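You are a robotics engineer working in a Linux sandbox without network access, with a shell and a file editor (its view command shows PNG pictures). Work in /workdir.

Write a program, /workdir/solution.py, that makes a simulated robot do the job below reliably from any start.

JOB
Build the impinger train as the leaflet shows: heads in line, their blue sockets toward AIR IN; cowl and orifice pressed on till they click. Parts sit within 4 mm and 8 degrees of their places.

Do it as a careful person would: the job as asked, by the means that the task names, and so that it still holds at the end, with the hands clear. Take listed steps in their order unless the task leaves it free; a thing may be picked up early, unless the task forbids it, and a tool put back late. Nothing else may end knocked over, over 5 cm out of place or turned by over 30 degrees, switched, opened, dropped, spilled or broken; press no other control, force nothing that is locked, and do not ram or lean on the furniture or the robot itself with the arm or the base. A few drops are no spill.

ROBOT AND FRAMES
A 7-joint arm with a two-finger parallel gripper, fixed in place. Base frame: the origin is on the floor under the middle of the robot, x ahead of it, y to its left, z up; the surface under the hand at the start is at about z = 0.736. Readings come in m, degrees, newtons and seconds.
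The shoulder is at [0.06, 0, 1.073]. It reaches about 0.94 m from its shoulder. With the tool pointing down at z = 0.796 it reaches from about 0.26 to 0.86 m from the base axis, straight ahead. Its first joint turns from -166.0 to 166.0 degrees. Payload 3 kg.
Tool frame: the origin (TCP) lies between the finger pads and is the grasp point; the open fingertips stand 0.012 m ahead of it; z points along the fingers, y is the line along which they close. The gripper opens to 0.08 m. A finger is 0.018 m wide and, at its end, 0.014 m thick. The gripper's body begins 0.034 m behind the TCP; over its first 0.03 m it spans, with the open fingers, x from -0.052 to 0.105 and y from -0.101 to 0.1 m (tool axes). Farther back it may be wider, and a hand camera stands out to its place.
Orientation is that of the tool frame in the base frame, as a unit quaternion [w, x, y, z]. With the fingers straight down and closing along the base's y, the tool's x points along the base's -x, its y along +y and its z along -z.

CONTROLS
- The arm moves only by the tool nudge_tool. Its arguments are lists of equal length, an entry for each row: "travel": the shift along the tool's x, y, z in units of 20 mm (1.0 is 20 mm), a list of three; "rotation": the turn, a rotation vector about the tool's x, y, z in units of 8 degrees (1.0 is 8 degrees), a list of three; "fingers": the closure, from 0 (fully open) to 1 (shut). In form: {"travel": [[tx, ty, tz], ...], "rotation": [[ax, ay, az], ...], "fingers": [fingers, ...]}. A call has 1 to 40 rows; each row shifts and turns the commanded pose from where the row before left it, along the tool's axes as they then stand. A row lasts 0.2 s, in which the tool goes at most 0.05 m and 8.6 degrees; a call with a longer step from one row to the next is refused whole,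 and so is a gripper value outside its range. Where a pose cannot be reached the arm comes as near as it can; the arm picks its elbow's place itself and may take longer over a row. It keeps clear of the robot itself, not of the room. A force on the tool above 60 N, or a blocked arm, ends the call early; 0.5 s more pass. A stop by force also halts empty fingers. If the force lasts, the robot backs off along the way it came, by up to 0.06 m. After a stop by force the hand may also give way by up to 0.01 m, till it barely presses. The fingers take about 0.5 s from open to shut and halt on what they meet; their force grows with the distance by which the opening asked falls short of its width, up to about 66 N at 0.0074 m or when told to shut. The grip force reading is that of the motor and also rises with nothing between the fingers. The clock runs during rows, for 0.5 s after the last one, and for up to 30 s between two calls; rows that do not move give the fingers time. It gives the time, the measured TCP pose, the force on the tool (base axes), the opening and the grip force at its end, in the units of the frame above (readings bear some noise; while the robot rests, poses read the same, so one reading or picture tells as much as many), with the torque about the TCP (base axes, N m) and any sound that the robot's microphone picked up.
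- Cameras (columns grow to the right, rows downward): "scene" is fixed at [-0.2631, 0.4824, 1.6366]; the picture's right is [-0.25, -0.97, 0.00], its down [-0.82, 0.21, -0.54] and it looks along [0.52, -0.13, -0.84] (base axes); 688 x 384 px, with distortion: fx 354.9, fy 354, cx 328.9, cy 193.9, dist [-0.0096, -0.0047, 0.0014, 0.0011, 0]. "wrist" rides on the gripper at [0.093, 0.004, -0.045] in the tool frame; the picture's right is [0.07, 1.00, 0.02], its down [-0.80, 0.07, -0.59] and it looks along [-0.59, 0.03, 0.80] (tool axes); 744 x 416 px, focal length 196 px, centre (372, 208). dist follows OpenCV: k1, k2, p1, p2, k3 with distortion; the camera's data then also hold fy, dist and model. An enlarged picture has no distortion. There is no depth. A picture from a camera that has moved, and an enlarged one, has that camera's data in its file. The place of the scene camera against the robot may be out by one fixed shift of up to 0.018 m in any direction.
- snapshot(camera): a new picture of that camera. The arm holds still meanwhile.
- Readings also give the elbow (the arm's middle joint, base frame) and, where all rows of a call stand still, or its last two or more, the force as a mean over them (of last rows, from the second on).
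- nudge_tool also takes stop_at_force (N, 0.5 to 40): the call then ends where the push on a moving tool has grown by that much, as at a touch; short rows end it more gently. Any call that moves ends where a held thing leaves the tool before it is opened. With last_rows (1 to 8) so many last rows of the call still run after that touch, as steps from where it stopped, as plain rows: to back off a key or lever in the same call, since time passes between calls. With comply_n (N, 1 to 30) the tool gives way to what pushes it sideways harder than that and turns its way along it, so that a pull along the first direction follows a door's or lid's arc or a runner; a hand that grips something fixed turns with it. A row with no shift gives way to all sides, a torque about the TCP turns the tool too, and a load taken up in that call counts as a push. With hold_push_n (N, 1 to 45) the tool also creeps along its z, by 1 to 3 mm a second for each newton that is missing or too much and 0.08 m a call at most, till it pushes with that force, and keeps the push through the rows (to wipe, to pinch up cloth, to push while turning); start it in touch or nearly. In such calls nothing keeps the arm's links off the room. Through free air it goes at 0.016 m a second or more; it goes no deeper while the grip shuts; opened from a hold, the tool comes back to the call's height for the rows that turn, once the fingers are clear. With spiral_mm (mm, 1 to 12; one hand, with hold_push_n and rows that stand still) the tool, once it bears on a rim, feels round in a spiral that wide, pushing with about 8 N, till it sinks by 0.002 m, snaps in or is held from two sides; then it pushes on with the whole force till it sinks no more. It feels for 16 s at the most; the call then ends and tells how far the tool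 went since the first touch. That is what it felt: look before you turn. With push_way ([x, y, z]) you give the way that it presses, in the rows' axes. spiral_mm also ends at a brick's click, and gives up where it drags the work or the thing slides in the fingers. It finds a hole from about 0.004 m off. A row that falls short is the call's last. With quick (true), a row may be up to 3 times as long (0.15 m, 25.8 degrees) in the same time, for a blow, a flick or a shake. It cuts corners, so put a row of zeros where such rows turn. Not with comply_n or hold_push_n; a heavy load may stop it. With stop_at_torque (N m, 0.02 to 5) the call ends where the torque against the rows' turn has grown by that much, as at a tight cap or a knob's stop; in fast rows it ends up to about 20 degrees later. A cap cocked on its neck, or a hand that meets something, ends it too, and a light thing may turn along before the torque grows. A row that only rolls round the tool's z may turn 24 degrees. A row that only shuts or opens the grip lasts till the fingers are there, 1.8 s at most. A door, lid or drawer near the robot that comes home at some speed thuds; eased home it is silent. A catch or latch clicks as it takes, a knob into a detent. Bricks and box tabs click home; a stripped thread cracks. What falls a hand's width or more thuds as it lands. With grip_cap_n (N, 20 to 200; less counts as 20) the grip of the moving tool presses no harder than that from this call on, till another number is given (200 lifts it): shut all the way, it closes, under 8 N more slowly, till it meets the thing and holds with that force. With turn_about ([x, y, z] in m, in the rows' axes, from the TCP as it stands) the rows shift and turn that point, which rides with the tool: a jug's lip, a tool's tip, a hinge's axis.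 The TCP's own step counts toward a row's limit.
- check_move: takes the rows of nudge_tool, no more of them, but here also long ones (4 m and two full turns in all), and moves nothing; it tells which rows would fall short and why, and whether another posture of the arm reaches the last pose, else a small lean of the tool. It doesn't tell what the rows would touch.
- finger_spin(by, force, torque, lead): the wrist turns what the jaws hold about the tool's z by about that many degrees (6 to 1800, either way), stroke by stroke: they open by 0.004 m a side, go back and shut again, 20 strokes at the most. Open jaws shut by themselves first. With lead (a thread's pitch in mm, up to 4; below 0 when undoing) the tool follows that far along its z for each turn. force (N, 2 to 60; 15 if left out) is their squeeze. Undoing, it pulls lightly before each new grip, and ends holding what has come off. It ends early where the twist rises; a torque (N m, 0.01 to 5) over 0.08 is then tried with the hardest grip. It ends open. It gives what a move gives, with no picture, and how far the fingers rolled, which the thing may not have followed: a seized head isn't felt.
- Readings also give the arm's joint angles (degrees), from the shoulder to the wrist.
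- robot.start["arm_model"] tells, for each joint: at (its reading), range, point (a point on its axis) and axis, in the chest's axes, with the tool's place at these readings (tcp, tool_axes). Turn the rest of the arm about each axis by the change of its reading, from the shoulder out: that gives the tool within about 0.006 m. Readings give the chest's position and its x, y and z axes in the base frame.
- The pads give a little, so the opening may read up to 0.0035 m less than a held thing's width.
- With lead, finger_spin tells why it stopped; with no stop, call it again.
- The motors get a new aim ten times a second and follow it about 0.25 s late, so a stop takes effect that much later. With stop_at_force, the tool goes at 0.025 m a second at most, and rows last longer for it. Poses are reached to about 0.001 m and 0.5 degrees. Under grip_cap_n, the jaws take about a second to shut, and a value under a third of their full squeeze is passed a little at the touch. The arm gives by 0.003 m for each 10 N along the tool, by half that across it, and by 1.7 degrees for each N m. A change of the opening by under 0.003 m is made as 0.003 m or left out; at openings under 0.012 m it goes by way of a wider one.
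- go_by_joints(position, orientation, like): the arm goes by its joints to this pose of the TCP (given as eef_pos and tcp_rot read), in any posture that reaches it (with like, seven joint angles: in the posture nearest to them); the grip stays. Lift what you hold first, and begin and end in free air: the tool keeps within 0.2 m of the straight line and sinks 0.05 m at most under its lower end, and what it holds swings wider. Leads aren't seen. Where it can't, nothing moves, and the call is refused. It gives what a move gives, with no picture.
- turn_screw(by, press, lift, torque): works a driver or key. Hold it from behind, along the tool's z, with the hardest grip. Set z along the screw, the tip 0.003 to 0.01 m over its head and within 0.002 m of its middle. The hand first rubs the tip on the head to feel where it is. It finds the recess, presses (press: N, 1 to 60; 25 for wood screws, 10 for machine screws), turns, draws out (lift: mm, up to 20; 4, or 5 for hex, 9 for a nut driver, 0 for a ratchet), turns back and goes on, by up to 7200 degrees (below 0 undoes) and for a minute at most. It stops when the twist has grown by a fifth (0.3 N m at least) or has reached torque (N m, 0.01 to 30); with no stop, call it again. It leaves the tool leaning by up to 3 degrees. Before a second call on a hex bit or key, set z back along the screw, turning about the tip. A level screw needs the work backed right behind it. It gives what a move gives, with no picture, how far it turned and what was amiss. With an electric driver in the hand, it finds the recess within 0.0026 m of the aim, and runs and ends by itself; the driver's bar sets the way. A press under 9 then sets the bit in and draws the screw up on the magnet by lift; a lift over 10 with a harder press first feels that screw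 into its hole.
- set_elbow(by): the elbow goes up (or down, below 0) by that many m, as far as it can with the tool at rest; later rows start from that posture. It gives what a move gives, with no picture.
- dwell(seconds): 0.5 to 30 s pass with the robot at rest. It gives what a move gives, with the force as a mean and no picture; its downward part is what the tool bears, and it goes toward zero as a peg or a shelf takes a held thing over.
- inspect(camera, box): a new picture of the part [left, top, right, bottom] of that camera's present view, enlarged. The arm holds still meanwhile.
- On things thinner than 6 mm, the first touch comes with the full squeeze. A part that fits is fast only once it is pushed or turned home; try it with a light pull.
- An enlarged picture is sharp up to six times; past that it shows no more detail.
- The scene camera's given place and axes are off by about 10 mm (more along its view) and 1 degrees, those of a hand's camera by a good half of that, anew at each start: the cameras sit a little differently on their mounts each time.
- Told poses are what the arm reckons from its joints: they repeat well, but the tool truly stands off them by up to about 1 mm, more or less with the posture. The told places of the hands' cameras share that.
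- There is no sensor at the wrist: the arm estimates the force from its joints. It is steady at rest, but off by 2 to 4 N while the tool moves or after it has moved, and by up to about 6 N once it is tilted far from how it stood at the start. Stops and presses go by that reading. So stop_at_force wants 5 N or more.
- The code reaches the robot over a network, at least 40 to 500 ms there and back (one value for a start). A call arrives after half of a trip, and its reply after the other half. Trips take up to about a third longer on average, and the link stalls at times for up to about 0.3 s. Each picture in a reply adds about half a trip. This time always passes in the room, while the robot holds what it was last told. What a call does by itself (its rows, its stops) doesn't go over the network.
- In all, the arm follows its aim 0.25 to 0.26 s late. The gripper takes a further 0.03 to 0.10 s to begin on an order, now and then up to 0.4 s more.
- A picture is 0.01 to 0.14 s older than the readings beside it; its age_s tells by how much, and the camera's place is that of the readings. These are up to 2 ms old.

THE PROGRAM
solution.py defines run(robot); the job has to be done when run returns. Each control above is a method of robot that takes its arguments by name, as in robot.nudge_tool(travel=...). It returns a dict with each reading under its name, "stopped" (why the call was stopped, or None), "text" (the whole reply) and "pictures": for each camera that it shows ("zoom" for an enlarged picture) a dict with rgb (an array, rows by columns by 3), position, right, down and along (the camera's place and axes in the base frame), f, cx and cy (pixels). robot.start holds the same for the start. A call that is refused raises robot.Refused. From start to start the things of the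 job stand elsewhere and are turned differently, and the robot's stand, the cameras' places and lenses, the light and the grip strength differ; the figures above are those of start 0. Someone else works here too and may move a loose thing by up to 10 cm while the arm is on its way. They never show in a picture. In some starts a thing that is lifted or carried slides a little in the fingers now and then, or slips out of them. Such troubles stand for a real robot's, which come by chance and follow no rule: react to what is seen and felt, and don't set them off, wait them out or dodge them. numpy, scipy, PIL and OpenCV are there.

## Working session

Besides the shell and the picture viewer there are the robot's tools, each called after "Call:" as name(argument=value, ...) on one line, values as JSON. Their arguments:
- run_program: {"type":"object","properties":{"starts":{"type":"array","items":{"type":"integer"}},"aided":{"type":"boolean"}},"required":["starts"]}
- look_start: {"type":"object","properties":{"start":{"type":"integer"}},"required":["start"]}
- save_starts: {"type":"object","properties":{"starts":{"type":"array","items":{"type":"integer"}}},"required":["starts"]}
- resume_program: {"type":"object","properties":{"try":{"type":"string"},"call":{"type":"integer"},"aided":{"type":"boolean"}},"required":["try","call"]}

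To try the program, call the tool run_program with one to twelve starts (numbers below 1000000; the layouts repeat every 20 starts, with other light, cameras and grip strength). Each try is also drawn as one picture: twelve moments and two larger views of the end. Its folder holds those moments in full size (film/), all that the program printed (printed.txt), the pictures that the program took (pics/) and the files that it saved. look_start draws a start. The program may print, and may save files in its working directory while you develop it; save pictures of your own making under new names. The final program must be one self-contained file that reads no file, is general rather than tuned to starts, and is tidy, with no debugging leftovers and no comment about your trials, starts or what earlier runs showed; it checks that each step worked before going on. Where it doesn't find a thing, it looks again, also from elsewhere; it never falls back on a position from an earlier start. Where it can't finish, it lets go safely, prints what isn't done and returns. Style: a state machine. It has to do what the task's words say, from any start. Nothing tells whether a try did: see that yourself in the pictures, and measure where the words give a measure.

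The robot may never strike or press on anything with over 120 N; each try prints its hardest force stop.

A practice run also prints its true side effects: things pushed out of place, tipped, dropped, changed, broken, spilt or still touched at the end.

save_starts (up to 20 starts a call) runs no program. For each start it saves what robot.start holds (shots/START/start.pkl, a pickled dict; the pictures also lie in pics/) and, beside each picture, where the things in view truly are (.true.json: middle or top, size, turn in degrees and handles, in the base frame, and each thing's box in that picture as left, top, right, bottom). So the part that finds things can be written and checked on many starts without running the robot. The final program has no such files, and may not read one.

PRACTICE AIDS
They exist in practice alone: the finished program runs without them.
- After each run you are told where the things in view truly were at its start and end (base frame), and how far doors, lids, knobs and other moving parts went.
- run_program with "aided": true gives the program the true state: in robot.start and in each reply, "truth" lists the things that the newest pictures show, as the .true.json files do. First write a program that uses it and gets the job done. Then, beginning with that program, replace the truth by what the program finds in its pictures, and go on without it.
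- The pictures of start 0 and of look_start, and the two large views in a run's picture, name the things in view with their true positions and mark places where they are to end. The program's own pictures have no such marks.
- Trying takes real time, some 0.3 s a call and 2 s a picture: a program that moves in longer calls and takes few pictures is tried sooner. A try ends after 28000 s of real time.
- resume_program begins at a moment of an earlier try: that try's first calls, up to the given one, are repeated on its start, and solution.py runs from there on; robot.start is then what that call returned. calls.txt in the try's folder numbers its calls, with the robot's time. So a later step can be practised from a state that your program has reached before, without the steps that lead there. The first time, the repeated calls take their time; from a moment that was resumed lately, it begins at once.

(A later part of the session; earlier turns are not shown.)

```bash
cd /workdir && cat build.sh && wc -l dev/*.py && cat dev/p7_job.py
```

```text
cd /workdir; cat dev/p[0-9]*.py > dev/sol.py
if [ "$1" = spy ]; then cat dev/sol.py dev/spy.py > solution.py; fi
if [ "$1" = final ]; then cp dev/sol.py solution.py; fi
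python3 -c "import sys; sys.path.insert(0,'.'); import solution"
    49 dev/base0.py
    25 dev/collect2.py
    27 dev/d8.py
    15 dev/logwrap.py
   104 dev/p1_geom.py
   121 dev/p2_view.py
   154 dev/p3_shapes.py
   222 dev/p4_fit.py
   155 dev/p5_arm.py
    49 dev/p6_kit.py
   415 dev/p7_job.py
    27 dev/rp.py
  1220 dev/sol.py
    60 dev/spy.py
    22 dev/t_cal.py
    15 dev/t_spot.py
    10 dev/u.py
  2690 total


# ---------------------------------------------------------------- what is known of the bench

class Bench:
    """Where things are, as last seen."""

    def __init__(self):
        self.block = Part(BLOCK)
        self.train = plan_train(self.block)
        self.loose = []
        self.scale = None
        self.leaflet = np.zeros((0, 3))
        self.racks = np.zeros((0, 3))

    @property
    def top(self):
        return self.block.pose.p[2] - BLOCK.length * self.scale

    @property
    def built(self):
        return [part for part in self.train if part.pose]

    @property
    def missing(self):
        return [part for part in self.train if not part.pose]

    def at_depth(self, pose, depth):
        return pose.out(-depth * self.scale * UP)

    def skin(self, shape, pose):
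        return pose.out(shape.skin * self.scale)

    def showing(self, part):
        """The piece of a part's shape that stands out of its socket or rack."""
        if part.sockets:
            return part.kind.shape.above(-4 if part.kind is BOTTLE else -part.kind.proud)
        return part.kind.shape.above(-part.kind.bare)

    def obstacles(self, but=()):
        parts = [part for part in [self.block] + self.built + self.loose if part not in but]
        return np.vstack([self.leaflet, self.racks] + [self.skin(part.kind.shape, part.pose) for part in parts])

    def covers(self, part):
        """What may stand in front of a part."""
        reach = 0.2 if part is self.block else 0.1
        return [(other.kind.shape, other.pose) for other in self.built + self.loose
                if other is not part and apart(other.pose.p, part.pose.p) < reach]

    def seat(self, part):
        """The pose in which a part of the train belongs."""
        mouths = [host.pose.out([x * self.scale, 0, 0]) for host, x in part.sockets]
        yaw = bearing(mouths[1] - mouths[0]) if len(mouths) > 1 else self.block.pose.yaw
        return Pose.upright(np.mean(mouths, 0) + part.kind.proud * self.scale * UP, yaw)

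    def spot_loose(self, views):
        """Finds the parts that still stand ready; tells whether all were found."""
        needed = Counter(part.kind for part in self.missing)
        grid = level_grid(0.9, 0.9, 2.5 * MM)
        grid = grid[(np.abs(apart(grid, 0) - 0.56) < 0.34) & (grid[:, 0] > -0.3)] + at_height(SHOULDER, self.top)
        candidates = []
        for kind, count in needed.items():
            places = grid + kind.stored * self.scale * UP
            reach = (15 if kind in (HEAD, CASSETTE, COWL) else 2) * self.scale
            votes = sum(v.tinted_near(kind.tint, places - kind.tint_depth * self.scale * UP, reach) for v in views)
            postures = [Pose.upright(np.zeros(3), yaw) for yaw in np.arange(0, kind.period or 1, 12)]
            found = search(views, kind.shape.above(-kind.bare), postures, places[votes > 1], self.scale, count + 8)
            candidates += [(score, Part(kind, pose)) for pose, score in found if score > (0.35 if kind is ORIFICE else 0.45)]
        self.loose = []
        for _, part in sorted(candidates, key=lambda c: -c[0]):
            taken = np.vstack([self.leaflet] + [self.skin(p.kind.shape, p.pose) for p in self.loose + self.built])
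            if needed[part.kind] and apart(taken, part.pose.p).min(initial=1) > 12 * self.scale:
                needed[part.kind] -= 1
                self.loose.append(part)
        self.racks = np.vstack([self.racks] + [
            self.at_depth(part.pose, part.kind.bare) + radius * self.scale * spokes(radius)
            for part in self.loose if part.kind is not BOTTLE for radius in (14, 28, 40)])
        return not any(needed.values())

    def refit(self, part, views, reach, covers=()):
        """Updates a part's pose from views, within reach (mm) of the old one; tells whether it was there."""
        shape, covers = self.showing(part), self.covers(part) + list(covers)
        foot = Pose(self.at_depth(part.pose, part.kind.plug - 7))
        upright = Pose.upright(foot.p, part.pose.yaw)
        wobbly = part.kind in (TUBE, CASSETTE) or (part.sockets and part.kind in (ORIFICE, COWL))
        leans = level_grid(8, 8, 4) if wobbly else np.zeros((1, 3))
        twists = (-12, 0, 12) if part.kind in (HEAD, ORIFICE) else (0,)
        guesses = [upright @ Pose(np.zeros(3), turn(lean + twist * UP)) @ Pose(-part.pose.into(foot.p))
                   for lean in leans for twist in twists]
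        grain = max(reach / 12, 0.6)
        guess, _ = best_match(views[-1], shape, guesses, self.scale, level_grid(reach, reach, grain) * MM,
                              0.7 * grain * MM, covers)
        lean = 3 if wobbly else 0 if part.kind is BLOCK else 0.2
        pose, score = fit_either(views, shape, part.pose, guess, self.scale,
                                 [3, 3, 0.1, lean, lean, 4 * bool(part.kind.period)], foot, covers)
        if score > 0.4:
            part.pose = pose
        return score > 0.4


# ---------------------------------------------------------------- the job

class Builder:
    """The state machine: each state is a method that returns the next one."""
    PATIENCE = 8

    def __init__(self, robot):
        self.arm = Arm(robot)
        self.refused = robot.Refused
        self.bench = Bench()
        self.visits = Counter()
        self.views = []         # recent pictures that the next state goes on with
        self.wanted = None      # the part of the train that is being fitted,
        self.source = None      # the part that is picked up for it,
        self.held = None        # and its pose in the tool's frame while it is in the fingers

    def run(self):
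        state = self.survey
        while state:
            self.visits[state, self.wanted] += 1
            if self.visits[state, self.wanted] > self.PATIENCE:
                return self.give_up(state)
            try:
                state = state()
            except (Halted, self.refused):
                state = self.recover

    def tries(self, state):
        return self.visits[state, self.wanted]

    # -- helpers

    @property
    def carried(self):
        """Pose of the held part in the base frame."""
        return self.arm.tool @ self.held

    def span(self, held):
        """The part's width between the fingers, when it is held like this."""
        kind = self.wanted.kind
        lengthwise = kind in (HEAD, LINK) and abs(held.R[1, 0]) > 0.7
        return (2 * kind.radius if lengthwise else kind.grip_width) * self.bench.scale

    def holds(self):
        return bool(self.held) and abs(self.arm.width + MM - self.span(self.held)) < 3.5 * MM

    def travel(self, goal):
        """Up, across over everything that stands on the bench, and down to the goal."""
        arm, bench = self.arm, self.bench
        hang = 0.012
        if self.held:
            hang = max(hang, *(pose.p[2] - bench.skin(self.wanted.kind.shape, pose @ self.held)[:, 2].min()
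                               for pose in arc(arm.aim, goal)))
        tallest = max([bench.top + HEAD.stored * bench.scale] + [part.pose.p[2] for part in bench.built])
        for z in np.arange(tallest + hang + 0.025, bench.top + 0.42, 0.02):
            ends = [drawn_in(Pose(at_height(pose.p, max(z, pose.p[2])), pose.R)) for pose in (arm.aim, goal)]
            if min(arm.clearance(pose.shifted((0.012 - hang) * UP * k), 0.04, bench.leaflet)
                   for pose in arc(*ends) for k in (0, 1)) > 0.02:
                break
        arm.move(*ends, goal)

    def merit(self, tool, held, obstacles):
        """How good a tool pose is: within reach, then clear of things, then easy on the wrist."""
        room = self.arm.clearance(tool, self.span(held) + SLACK, obstacles) / MM
        in_reach = reachable(tool) and reachable(tool.shifted(0.11 * UP))
        return 1000 * in_reach + min(room, 12) + 5 * min(room - 2, 0) - abs(polar(tool)[3] - 10) / 60

    def placing(self, held):
        """Merit and tool pose of the best way to bring a part, held like this, to its seat."""
        kind, seat = self.wanted.kind, self.bench.seat(self.wanted)
        obstacles = self.bench.obstacles(but=[self.source, self.wanted] + [host for host, _ in self.wanted.sockets])
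        tools = [Pose.upright(seat.p, seat.yaw + twist) @ held.inverse()
                 for twist in np.arange(0, 360, kind.period if kind in (HEAD, LINK) else 15)]
        return max(((self.merit(tool, held, obstacles), tool) for tool in tools), key=lambda option: option[0])

    def grasp(self):
        """The best tool pose for picking the source up; the hand leans only where it could not reach otherwise."""
        kind, pose = self.source.kind, self.source.pose
        middle = self.bench.at_depth(pose, kind.grip_depth)
        obstacles = self.bench.obstacles(but=[self.source])
        options = []
        for twist in range(0, 360, {HEAD: 90, LINK: 180}.get(kind, 10)):
            for pitch in range(-30, 31, 5) if apart(middle, SHOULDER) > 0.77 else [0]:
                tool = Pose(middle, tool_axes(pose.yaw + twist, pitch))
                held = tool.inverse() @ pose
                merit = self.merit(tool, held, obstacles) - abs(pitch) - self.span(held) / MM
                options.append((merit + (self.placing(held)[0] if kind is HEAD else 0), tool))
        return max(options, key=lambda option: option[0])[1]

    def steepest(self, axes, height):
        """The least lean at which the camera, so high above them, has the sockets and their parts in view."""
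        extent = (0.07 if self.wanted.kind is LINK else 0.03) / height
        return max(np.degrees(np.arctan(self.arm.near_edge(axes) + extent)), 12.0)

    def see(self, part, reach):
        """Takes a close picture of a part and updates its pose; tells whether it was within reach (mm)."""
        view = self.arm.look(self.bench.skin(self.bench.showing(part), part.pose), (reach + 6) * MM)
        return self.bench.refit(part, [view], reach)

    def see_held(self):
        """Measures how the part lies in the fingers; tells whether it was seen there."""
        shape, scale = self.wanted.kind.shape, self.bench.scale
        view = self.arm.look(self.bench.skin(shape, self.carried), 0.012)
        guesses = [view.tool @ Pose(np.zeros(3), turn([roll, pitch, 0])) @ self.held
                   for roll in (0, -2, 2, -4, 4) for pitch in (0, -3, 3, -6, 6, -10, 10, -15, 15)]
        slides = np.mgrid[-3:4, -1:2, -4:13].reshape(3, -1).T * MM @ view.tool.R.T
        guess, _ = best_match(view, shape, guesses, scale, slides, 0.7 * MM)
        pose, score = fit_either([view], shape, view.tool @ self.held, guess, scale,
                                 [1, 0.7, 1, 3, 1, 2 * bool(self.wanted.kind.period)], view.tool)
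        if score > 0.35:
            self.held = view.tool.inverse() @ pose
        return score > 0.35

    def see_sockets(self, reach):
        """Adds a picture of what takes the part to the views, and updates the seat from all of them."""
        hosts = [host for host, _ in self.wanted.sockets]
        points = np.vstack([self.bench.skin(self.bench.showing(host), host.pose) for host in hosts])
        self.views.append(self.arm.look(points, 0.012))
        covers = [(self.wanted.kind.shape, self.carried)]
        return all([self.bench.refit(host, self.views, reach, covers) for host in hosts])

    def offset(self):
        """From the held part's plug to where that belongs."""
        plug = self.wanted.kind.plug
        return self.bench.at_depth(self.bench.seat(self.wanted), plug) - self.bench.at_depth(self.carried, plug)

    # -- states: getting to know the bench

    def survey(self):
        """Sweeps the camera over the bench, on another ring each time."""
        arm = self.arm
        radius, first = ((0.40, 95), (0.58, 100), (0.48, 108))[(self.tries(self.survey) - 1) % 3]
        angles = np.linspace(first, 55 - first, int(radius / 0.066))
        arm.move(Pose(at_height(arm.aim.p, SURVEY_HEIGHT), arm.aim.R))
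        arm.opening = arm.FULL_OPENING
        self.views = self.views[-16:] if self.tries(self.survey) > 1 else []
        for angle in angles if azimuth(arm.aim.p) > 27 else angles[::-1]:
            arm.move(from_polar(angle, radius, SURVEY_HEIGHT))
            self.views += arm.look_ahead()
        return self.take_stock if self.bench.block.pose else self.measure_block

    def measure_block(self):
        """Looks at the block from all round: that gives its place, the kit's size and the camera's true mount."""
        arm = self.arm
        spotted = spot_block(self.views, BENCH_HEIGHT + BLOCK.length * MM)
        if not spotted:
            return self.survey
        pose, scale = spotted
        views = []
        for twist, height, lean, pitch in ((-90, .33, 30, 0), (-90, .28, -15, 30), (0, .36, 20, 0), (0, .26, 20, 0),
                                           (90, .33, 30, 0), (90, .28, -15, 30), (180, .32, 12, 5)):
            arm.move(arm.watching(pose.p, height, lean, tool_axes(azimuth(pose.p) + twist, pitch)))
            views.append(arm.look(pose.out(BLOCK_SHAPE.skin * scale), 0.025))
        result = calibrate(views, pose, scale)
        if not result:
            return self.survey
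        arm.correction, self.bench.block.pose, self.bench.scale = result
        for view in self.views:
            view.correct(arm.correction)
        return self.take_stock

    def take_stock(self):
        self.bench.leaflet = spot_leaflet(self.views, self.bench.top)
        return self.choose if self.bench.spot_loose(self.views) else self.survey

    # -- states: fitting one part

    def choose(self):
        """Takes the leaflet's next part, and for it the loose one nearest the block."""
        bench = self.bench
        if not bench.missing:
            return self.finish
        self.wanted = bench.missing[0]
        self.source = min((part for part in bench.loose if part.kind is self.wanted.kind),
                          key=lambda part: apart(part.pose.p, bench.block.pose.p), default=None)
        return self.approach if self.source else self.survey

    def approach(self):
        """Comes down over the part in two stages, and looks at each whether it is still there."""
        arm, kind = self.arm, self.source.kind
        over_top = kind.grip_depth * self.bench.scale * UP
        arm.opening = arm.FULL_OPENING * 0.7
        self.travel(self.grasp().shifted(over_top + 0.08 * UP))
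        if not self.see(self.source, 16):
            return self.survey
        grasp = self.grasp()
        arm.opening = self.span(grasp.inverse() @ self.source.pose) + SLACK
        arm.move(grasp.shifted(over_top + 0.07 * UP), grasp.shifted(over_top + 0.024 * UP))
        return self.pick if self.see(self.source, 5) else self.approach

    def pick(self):
        arm, source = self.arm, self.source
        way = self.bench.at_depth(source.pose, source.kind.grip_depth) - arm.tool.p
        arm.shift(at_height(way, -6 * MM), 3 * MM)
        way = self.bench.at_depth(source.pose, source.kind.grip_depth) - arm.tool.p
        if arm.feel(way, 3 * MM):
            return self.recover
        arm.grip(0.0)
        self.held = arm.tool.inverse() @ source.pose
        if not self.holds():
            self.held = None
            return self.recover
        if source in self.bench.loose:
            self.bench.loose.remove(source)
        self.wanted.pose = None
        return self.lift

    def lift(self):
        """Draws the part straight out of its rack."""
        kind = self.wanted.kind
        self.arm.shift(((kind.length - kind.bare) * self.bench.scale + 0.015) * UP, 6 * MM)
        return self.carry if self.holds() else self.recover

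    def carry(self):
        """Brings the part to the train, and looks steeply down on its socket."""
        arm, bench = self.arm, self.bench
        tool = self.placing(self.held)[1]
        mouth = bench.at_depth(bench.seat(self.wanted), self.wanted.kind.proud)
        tallest = max(part.pose.p[2] for part in [bench.block] + bench.built + bench.loose
                      if apart(part.pose.p, mouth) < 0.17)
        tip = bench.at_depth(tool @ self.held, self.wanted.kind.length)
        height = (tool @ arm.camera).p[2] - tip[2] + tallest + 0.025 - mouth[2]
        self.travel(arm.watching(mouth, height, self.steepest(tool.R, height), tool.R))
        self.views = []
        if not (self.holds() and self.see_held()):
            return self.recover
        return self.align if self.see_sockets(8) else self.carry

    def align(self):
        """Hangs the part plumb over its socket, and measures both once more."""
        kind = self.wanted.kind
        above = ((kind.length - kind.proud) * self.bench.scale + 0.016) * UP
        for _ in range(3):
            seat = self.bench.seat(self.wanted)
            if kind in (HEAD, LINK):
                tool = self.placing(self.held)[1].shifted(above)
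            else:
                tool = Pose.upright(seat.p + above, self.carried.yaw) @ self.held.inverse()
            self.arm.move(Pose(at_height(tool.p, max(tool.p[2], self.arm.aim.p[2])), tool.R), tool)
            planned = self.held
            if not (self.holds() and self.see_held()):
                return self.recover
            if planned.angle_to(self.held) < 1.2:
                break
        self.views = self.views[:1]
        return self.insert if self.see_sockets(3) else self.carry

    def insert(self):
        """Lowers the part till it touches; it has to get down to its seat."""
        arm, kind = self.arm, self.wanted.kind
        entry = (kind.plug - kind.proud) * self.bench.scale
        self.free_force = arm.force[2]
        arm.heard = ""
        touched = any(arm.feel(self.offset() + (entry + gap) * UP, 3 * MM) for gap in (10 * MM, 5 * MM, 1.5 * MM))
        for height, step in ((entry - 4 * MM, MM), (3 * MM, 3 * MM), (-6 * MM, MM)):
            way = self.offset()[2] + height
            touched = touched or (way < 0 and arm.feel(way * UP, step, 7.0))
        if not self.holds():
            return self.recover
        if touched and self.offset()[2] > -3.5 * MM:
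            return self.press if kind in (COWL, ORIFICE) else self.release
        arm.shift(max(self.offset()[2] + (kind.length - kind.proud) * self.bench.scale + 0.016, 0.005) * UP, 4 * MM)
        return self.carry

    def bear(self, by):
        """Presses harder or less hard, and keeps the part over its seat."""
        self.arm.shift(at_height(0.6 * self.offset(), -by), 2 * MM)
        return self.arm.force[2] - self.free_force

    def press(self):
        """Pushes on till the part clicks, then takes the load off again."""
        push = 0.0
        while "snap" not in self.arm.heard and push < 48 and self.offset()[2] < 6 * MM:
            push = self.bear(0.8 * MM)
        for _ in range(15):
            if push > 3:
                push = self.bear(-1.2 * MM)
        return self.release

    def release(self):
        self.arm.grip(self.span(self.held) + SLACK)
        self.wanted.pose = Pose.upright(self.bench.seat(self.wanted).p, self.carried.yaw)
        self.held = None
        self.arm.shift(0.03 * UP, 5 * MM)
        return self.verify

    def verify(self):
        """Looks whether the part stayed in its seat."""
        self.arm.opening = self.arm.FULL_OPENING * 0.7
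        self.arm.move(self.arm.aim.shifted(0.05 * UP))
        self.see(self.wanted, 6)
        return self.choose

    # -- states: mishaps and the end

    def recover(self):
        arm = self.arm
        if self.holds():
            arm.shift(0.02 * UP, 4 * MM)
            return self.carry
        lost, self.held = self.held, None
        arm.grip(max(arm.opening, arm.width + 8 * MM))
        arm.shift(0.04 * UP, 5 * MM)
        return self.approach if self.source and not lost else self.survey

    def finish(self):
        self.arm.move(Pose(at_height(self.arm.aim.p, SURVEY_HEIGHT), self.arm.aim.R))
        print("The impinger train is built.")

    def give_up(self, state):
        print("Not done:", state.__name__, ", ".join(part.kind.name for part in self.bench.missing))


def run(robot):
    Builder(robot).run()
```

```bash
cd /workdir && cat dev/p1_geom.py dev/p2_view.py dev/p3_shapes.py
```

```text
"""Builds the impinger train: bottles, heads, links, cassette and drying tube, cowl and orifice."""
from collections import Counter
from dataclasses import dataclass, field
from itertools import combinations

import cv2
import numpy as np
from scipy.spatial.transform import Rotation

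MM = 1e-3
UP = np.array([0.0, 0.0, 1.0])
TOOL_DOWN = np.diag([-1.0, 1.0, -1.0])
SHOULDER = np.array([0.06, 0.0, 1.073])
BENCH_HEIGHT = 0.74  # roughly; the true one is measured
SURVEY_HEIGHT = BENCH_HEIGHT + 0.37
SLACK = 9 * MM  # how much wider than a part the fingers open


# ---------------------------------------------------------------- geometry

def turn(vector):
    """Rotation matrix of a rotation vector in degrees."""
    return Rotation.from_rotvec(vector, degrees=True).as_matrix()


def heading(yaw):
    return turn([0, 0, yaw])[:, 0]


def bearing(vector):
    return float(np.degrees(np.arctan2(vector[1], vector[0])))


def azimuth(point):
    return bearing(point - SHOULDER)


def wrap(angle, period=360.0):
    return (angle + period / 2) % period - period / 2


def unit(v):
    return v / np.maximum(np.linalg.norm(v, axis=-1, keepdims=True), 1e-12)


def apart(a, b):
    """Level distance."""
    return np.linalg.norm((np.asarray(a) - b)[..., :2], axis=-1)


def at_height(point, z):
    return np.array([point[0], point[1], z])


def level_grid(reach_x, reach_y, grain):
    x, y = (np.linspace(-reach, reach, 2 * int(np.ceil(reach / grain)) + 1) for reach in (reach_x, reach_y))
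    return np.stack(np.meshgrid(x, y, 0.0), -1).reshape(-1, 3)


def tool_axes(yaw, pitch=0.0, roll=0.0):
    """Fingers down, the camera looking along yaw; pitch makes it look more steeply."""
    return Rotation.from_euler("ZYX", [yaw, pitch, roll], degrees=True).as_matrix() @ TOOL_DOWN


def tool_angles(axes):
    return Rotation.from_matrix(axes @ TOOL_DOWN).as_euler("ZYX", degrees=True)


class Pose:
    """A rigid placement: origin p and axes R."""

    def __init__(self, p, R=None):
        self.p = np.array(p, float)
        self.R = np.eye(3) if R is None else R

    @classmethod
    def upright(cls, p, yaw=0.0):
        return cls(p, turn([0, 0, yaw]))

    def __matmul__(self, other):
        return Pose(self.out(other.p), self.R @ other.R)

    def inverse(self):
        return Pose(-self.p @ self.R, self.R.T)

    def out(self, points):
        return np.asarray(points) @ self.R.T + self.p

    def into(self, points):
        return (np.asarray(points) - self.p) @ self.R

    def shifted(self, by):
        return Pose(self.p + by, self.R)

    @property
    def yaw(self):
        return bearing(self.R[:, 0])

    @property
    def tilt(self):
        return float(np.degrees(np.arccos(np.clip(self.R[2, 2], -1, 1))))

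    def angle_to(self, other):
        return float(np.degrees(Rotation.from_matrix(self.R.T @ other.R).magnitude()))


# ---------------------------------------------------------------- pictures

ANY = np.zeros(3)
BRIGHT = unit(np.array([1.0, 1.0, 1.0]))
RED = unit(np.array([1.0, -0.5, -0.5]))
BLUE = unit(np.array([-0.6, -0.4, 1.0]))
AMBER = unit(np.array([1.0, 0.0, -1.0]))


def sample(image, uv):
    """Bilinear values of an image at pixel coordinates of any shape, zero outside it."""
    flat = np.nan_to_num(uv.reshape(-1, 2)).clip(-1e4, 1e4).astype(np.float32)
    count = len(flat)
    flat = np.vstack([flat, np.zeros((1024 - count % 1024, 2), np.float32)]).reshape(-1, 1024, 2)
    values = cv2.remap(image, flat, None, cv2.INTER_LINEAR)
    return values.reshape((-1,) + image.shape[2:])[:count].reshape(uv.shape[:-1] + image.shape[2:])


class Lens:
    """A pinhole camera at a pose."""

    def __init__(self, picture):
        axes = np.column_stack([picture["right"], picture["down"], picture["along"]])
        self.told = self.pose = Pose(picture["position"], Rotation.from_matrix(axes).as_matrix())
        self.f = np.array([picture["f"], picture.get("fy", picture["f"])])
        self.centre = np.array([picture["cx"], picture["cy"]]) - 0.5
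        self.size = np.array(picture["rgb"].shape[1::-1])

    def project(self, points, pose=None):
        q = (pose or self.pose).into(points)
        return q[..., :2] / np.maximum(q[..., 2:], MM) * self.f + self.centre

    def ray(self, uv):
        xy = (np.asarray(uv, float) - self.centre) / self.f
        return np.concatenate([xy, np.ones_like(xy[..., :1])], -1) @ self.pose.R.T

    def on_level(self, uv, z):
        ray = self.ray(uv)
        return self.pose.p + ray * (z - self.pose.p[2]) / np.minimum(ray[..., 2:], -1e-3)

    def pixel_size(self, points):
        return np.maximum(self.pose.into(points)[..., 2], 0.01) / self.f[0]

    def frames(self, uv, margin=3):
        return np.all((uv >= margin) & (uv <= self.size - 1 - margin), axis=-1)


class View(Lens):
    """A picture of the hand camera, with the pose and the opening of the hand."""

    def __init__(self, picture, mount, correction, width):
        super().__init__(picture)
        self.rgb = np.asarray(picture["rgb"], np.uint8)
        self.tool, self.width = self.told @ mount.inverse(), width
        self.slope_maps, self.tints = {}, {}
        self.correct(correction)

    def correct(self, correction):
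        """Sets the camera's mounting error and masks the fingers out."""
        self.pose = self.told @ correction
        self.fingers = np.zeros(self.rgb.shape[:2], np.uint8)
        half = self.width / 2 / MM
        pad = [(x, half + y, z) for x in (-10, 10) for y in (-0.5, 15) for z in (11, -9)]
        shank = [(x, half + y, z) for x in (-12, 12) for y, z in ((6, -6), (17, -6), (14, -30), (36, -30))]
        for corners in (pad, shank):
            for side in (1, -1):
                uv = self.project(self.tool.out(np.array(corners) * [1, side, 1] * MM))
                cv2.fillConvexPoly(self.fingers, cv2.convexHull(uv.clip(-1e4, 1e4).astype(np.int32)), 1)

    def shows(self, points):
        uv = self.project(points)
        between_fingers = np.abs(self.tool.into(points)[..., 1]) < self.width / 2 + 2 * MM
        return self.frames(uv) & (between_fingers | (sample(self.fingers, uv) == 0))

    def slopes(self, blur):
        """Colour gradients at a blur, scaled so that a step gives about its height."""
        blur = 2 ** (round(2 * np.log2(max(blur, 1.0))) / 2)
        if blur not in self.slope_maps:
            if len(self.slope_maps) > 1:
                self.slope_maps.clear()
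            soft = cv2.GaussianBlur(self.rgb.astype(np.float32), (0, 0), blur)
            gain = float(2.5 * np.hypot(blur, 1.2) / 8)
            self.slope_maps[blur] = [cv2.Sobel(soft, cv2.CV_32F, *order) * gain for order in ((1, 0), (0, 1))]
        return self.slope_maps[blur]

    def steps(self, uv, normal, colour, blur):
        """Height of the expected colour step across and along edges, at uv (edge, offset, 2)."""
        gx, gy = (sample(g, uv) for g in self.slopes(blur))
        nx, ny = normal.T.astype(np.float32)[:, :, None, None]
        known = colour.any(1)[:, None]
        return [np.where(known, -np.einsum("eoc,ec->eo", g, colour), np.sqrt(np.einsum("eoc,eoc->eo", g, g)))
                for g in (gx * nx + gy * ny, gy * nx - gx * ny)]

    def tint(self, name):
        """Mask of the pixels that are red, blue, amber, or pale against the bench."""
        if not self.tints:
            soft = cv2.GaussianBlur(self.rgb.astype(np.float32), (0, 0), 1.0) + 8
            light = soft.reshape(-1, 3)[::7]
            light = light[light.min(1) >= np.percentile(light.min(1), 70)]
            r, g, b = np.moveaxis(soft / np.median(light / light.mean(1, keepdims=True), axis=0), -1, 0)
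            masks = {"red": (r > 1.45 * g) & (r - g > 25) & (g - b < 0.25 * (r - b)),
                     "blue": (b > 1.5 * r) & (b > 1.3 * g) & (b - r > 22),
                     "amber": (r > 1.45 * b) & (r - b > 18) & (g - b >= 0.25 * (r - b)) & (r > g),
                     "pale": g > 1.25 * cv2.erode(cv2.blur(g, (5, 5)), np.ones((61, 61), np.uint8)) + 8}
            self.tints = {key: (mask & (self.fingers == 0)).astype(np.uint8) for key, mask in masks.items()}
        return self.tints[name]

    def tinted_near(self, name, points, reach):
        """Whether a tint shows within reach of each point."""
        nearness = 1 / (1 + cv2.distanceTransform(1 - self.tint(name), cv2.DIST_L2, 3))
        return sample(nearness, self.project(points)) > 1 / (1.5 + reach / self.pixel_size(points))

    def patches(self, name, z, least, most):
        """Middles, on the level z, of the patches of a tint whose area in mm2 is within the limits."""
        _, _, stats, centres = cv2.connectedComponentsWithStats(self.tint(name))
        pixels = stats[1:, cv2.CC_STAT_AREA]
        middle, right, below = (self.on_level(centres[1:] + shift, z) for shift in ([0, 0], [1, 0], [0, 1]))
        area = pixels * np.abs(np.cross(right - middle, below - middle)[:, 2]) / MM ** 2
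        return middle[(least <= area) & (area <= most) & (pixels >= 8)]


# ---------------------------------------------------------------- shapes
# Lengths are mm at the kit's nominal size; the origin is the middle of a part's top.
# An outline has one row per edge point: place, tangent, outward way, colour of the inside.

def edge_rows(points, tangents, outward, colour):
    return np.hstack(np.broadcast_arrays(points, tangents, outward, colour))


def spokes(count, first=0.0):
    angles = (np.arange(count) + first) * 2 * np.pi / count
    return np.column_stack([np.cos(angles), np.sin(angles), np.zeros(count)])


def polygon(radius, x=0.0, sides=None):
    """Corners of a regular polygon round a circle."""
    sides = sides or int(np.clip(3 * radius, 16, 36))
    return [x, 0, 0] + spokes(sides, 0.5) * radius / np.cos(np.pi / sides)


def rectangle(length, width):
    return np.array([[1, -1, 0], [1, 1, 0], [-1, 1, 0], [-1, -1, 0]]) * [length / 2, width / 2, 0]


class Prism:
    """An upright convex solid. Its top and bottom ends are free (f), a colour seam (s) or unmarked (-)."""

    def __init__(self, corners, top, bottom, colour=ANY, ends="ff", spacing=2.5):
        self.corners, self.top, self.bottom, self.colour, self.ends = corners, top, bottom, colour, ends
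        sides = np.roll(corners, -1, 0) - corners
        self.tangents = unit(sides)
        self.normals = np.cross(self.tangents, UP)
        self.offsets = (self.normals * corners).sum(1)
        counts = np.maximum(np.round(np.linalg.norm(sides, axis=1) / spacing), 1).astype(int)
        self.side = np.repeat(np.arange(len(corners)), counts)
        shares = np.concatenate([(np.arange(n) + 0.5) / n for n in counts])
        self.rim = corners[self.side] + shares[:, None] * sides[self.side]
        self.levels = np.arange(top - spacing / 2, bottom, -spacing)[:, None] * UP
        self.skin = np.vstack([self.rim[::2] + z * UP for z in np.linspace(top, bottom, int(top - bottom) // 12 + 2)])

    def outline(self, eye):
        facing = self.normals @ eye > self.offsets
        rows = [np.zeros((0, 12))]
        for i in np.flatnonzero(facing != np.roll(facing, 1)):
            rows.append(edge_rows(self.corners[i] + self.levels, UP, self.normals[i] + self.normals[i - 1], self.colour))
        for end, z, way in zip(self.ends, (self.top, self.bottom), (1, -1)):
            if end != "-":
                shown = (facing != (end == "f" and (eye[2] - z) * way > 0))[self.side]
                outward = way * UP + (end == "f") * self.normals[self.side]
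                rows.append(edge_rows(self.rim + z * UP, self.tangents[self.side], outward, self.colour)[shown])
        return np.vstack(rows)

    def hides(self, points, eye):
        normals = np.vstack([self.normals, UP, -UP])
        room = np.append(self.offsets, [self.top, -self.bottom]) - 0.15 - points @ normals.T
        speed = (eye - points) @ normals.T + 1e-9
        enters = np.where(speed < 0, room / speed, 0).max(1)
        return enters < np.where(speed > 0, room / speed, 1).min(1)


class Ring:
    """A circular edge on a top face; one that is sunk lies at the foot of a chamfer."""

    def __init__(self, radius, z=0.0, colour=ANY, x=0.0, y=0.0, sunk=False):
        self.radial = spokes(int(np.clip(3 * radius, 10, 24)))
        self.points, self.colour, self.sunk = [x, y, z] + radius * self.radial, colour, sunk

    def outline(self, eye):
        sight = unit(eye - self.points)
        shown = (sight[:, 2] > 0.35) & ((sight * (UP - self.sunk * self.radial)).sum(1) > 0.2)
        return edge_rows(self.points, np.cross(UP, self.radial), self.radial, self.colour)[shown]


class Arch:
    """A tube bent to half an ellipse in the x-z plane."""

    def __init__(self, span, rise, radius, colour):
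        radial = spokes(56)[:29, [0, 2, 1]]
        self.centres = radial * [span, 0, rise] - (rise + radius) * UP
        self.tangents = np.cross(radial, [0, 1, 0]) * [span, 0, rise]
        self.radius, self.colour = radius, colour
        self.skin = np.vstack([self.centres + radius * way for way in (radial, *spokes(2, 0.5))])[::2]

    def outline(self, eye):
        sight = unit(eye - self.centres)
        across = unit(np.cross(self.tangents, sight))
        outward = np.concatenate([c * across + s * np.cross(sight, across) for c, s, _ in spokes(12)])
        return edge_rows(np.tile(self.centres, (12, 1)) + self.radius * outward,
                         np.cross(np.tile(sight, (12, 1)), outward), outward, self.colour)

    def hides(self, points, eye):
        offsets = self.centres - points[:, None]
        ahead = np.einsum("pcd,pd->pc", offsets, unit(eye - points))
        return (((offsets ** 2).sum(2) - ahead ** 2 < (self.radius - 0.06) ** 2) & (ahead > -20)).any(1)


class Shape:
    """Solids and the rings on them, as far as they stand above the floor."""

    def __init__(self, solids, rings=(), floor=-np.inf):
        self.solids, self.rings, self.floor = solids, rings, floor
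        self.skin = np.vstack([solid.skin[solid.skin[:, 2] >= floor] for solid in solids])

    def above(self, floor):
        return Shape(self.solids, self.rings, floor)

    def hides(self, points, eye):
        return np.any([solid.hides(points, eye) for solid in self.solids], axis=0)

    def outline(self, eye):
        rows = np.vstack([e.outline(eye) for e in self.solids + [r for r in self.rings if not r.sunk]])
        rows = rows[(rows[:, 2] >= self.floor) & ~self.hides(rows[:, :3], eye)]
        return np.vstack([rows] + [r.outline(eye) for r in self.rings if r.sunk])


WELLS = (-102.0, -34.0, 34.0, 102.0)
BLUE_DOT, RED_DOT = np.array([[-126.0, -30.0, 0.0], [126.0, -30.0, 0.0]])
SOCKET = 13.0
BLOCK_SIZE = np.array([280.0, 84.0, 42.0])
STAND_SIZE = np.array([250.0, 80.0, 96.0])

BLOCK_SHAPE = Shape(
    [Prism(rectangle(*BLOCK_SIZE[:2]), 0, 0, BRIGHT, spacing=6)],
    [Ring(20.3, x=x) for x in WELLS] + [Ring(6, 0, BLUE, *BLUE_DOT[:2]), Ring(6, 0, RED, *RED_DOT[:2])])
BOTTLE_SHAPE = Shape(
    [Prism(polygon(15.2), 0, -3, BRIGHT), Prism(polygon(15), -3, -19, BRIGHT, "--", 4),
     Prism(polygon(18), -29, -95.5, BRIGHT, "-f", 4)],
    [Ring(14.6, 0, -BRIGHT), Ring(11.7, -1.9, -BRIGHT, sunk=True)])
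HEAD_SHAPE = Shape(
    [Prism(polygon(7.9, SOCKET), -0.7, -14, RED, "fs"), Prism(polygon(7.9, -SOCKET), -0.7, -14, BLUE, "fs"),
     Prism(rectangle(40, 17), -15, -28, ends="--", spacing=30), Prism(polygon(15), -29, -36, ends="-f"),
     Prism(polygon(11.3), -36, -53, ends="-f"), Prism(polygon(3.2), -53, -117, ends="--", spacing=5)],
    [Ring(4.4, -2.4, -BRIGHT, x, sunk=True) for x in (SOCKET, -SOCKET)])
LINK_SHAPE = Shape(
    [Arch(21, 19, 3.75, AMBER)] + [Prism(polygon(3.95, x), -22.75, -47, ends="-f") for x in (21, -21)])
CASSETTE_SHAPE = Shape(
    [Prism(polygon(11.5), -2, -7, ends="f-"), Prism(polygon(14.5), -7, -10.3, ends="f-"),
     Prism(polygon(14.6), -10.3, -18.1, unit(BLUE - 0.4 * BRIGHT), "ss"),
     Prism(polygon(14.5), -18.1, -22, ends="-f"), Prism(polygon(4), -22, -48.5, ends="-f")],
    [Ring(10, 0, BRIGHT)])
TUBE_SHAPE = Shape(
    [Prism(polygon(9.8), -0.5, -11, RED, "f-"), Prism(polygon(9.8), -11, -11, np.array([0, -1.0, 0]), "-s"),
     Prism(polygon(9.4), -11, -47, AMBER, "-s"), Prism(polygon(9.8), -48, -54, ends="-f"),
     Prism(polygon(4), -54, -76.5, ends="-f")],
    [Ring(4.7), Ring(3.1, -1.7, -BRIGHT, sunk=True)])
COWL_SHAPE = Shape(
    [Prism(polygon(15), -0.8, -4.2, ends="f-"), Prism(polygon(15.1), -4.2, -10, BLUE, "ss"),
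     Prism(polygon(15), -10, -30, ends="-f")],
    [Ring(11.9, 0, -BRIGHT)])
ORIFICE_SHAPE = Shape(
    [Prism(polygon(3.9), -4, -15, ends="--"), Prism(polygon(7, sides=6), -15, -26, AMBER, spacing=1.5),
     Prism(polygon(2.9), -26, -34.5, AMBER, "-f", 1.5)],
    [Ring(3), Ring(0.9, 0, -BRIGHT)])
```

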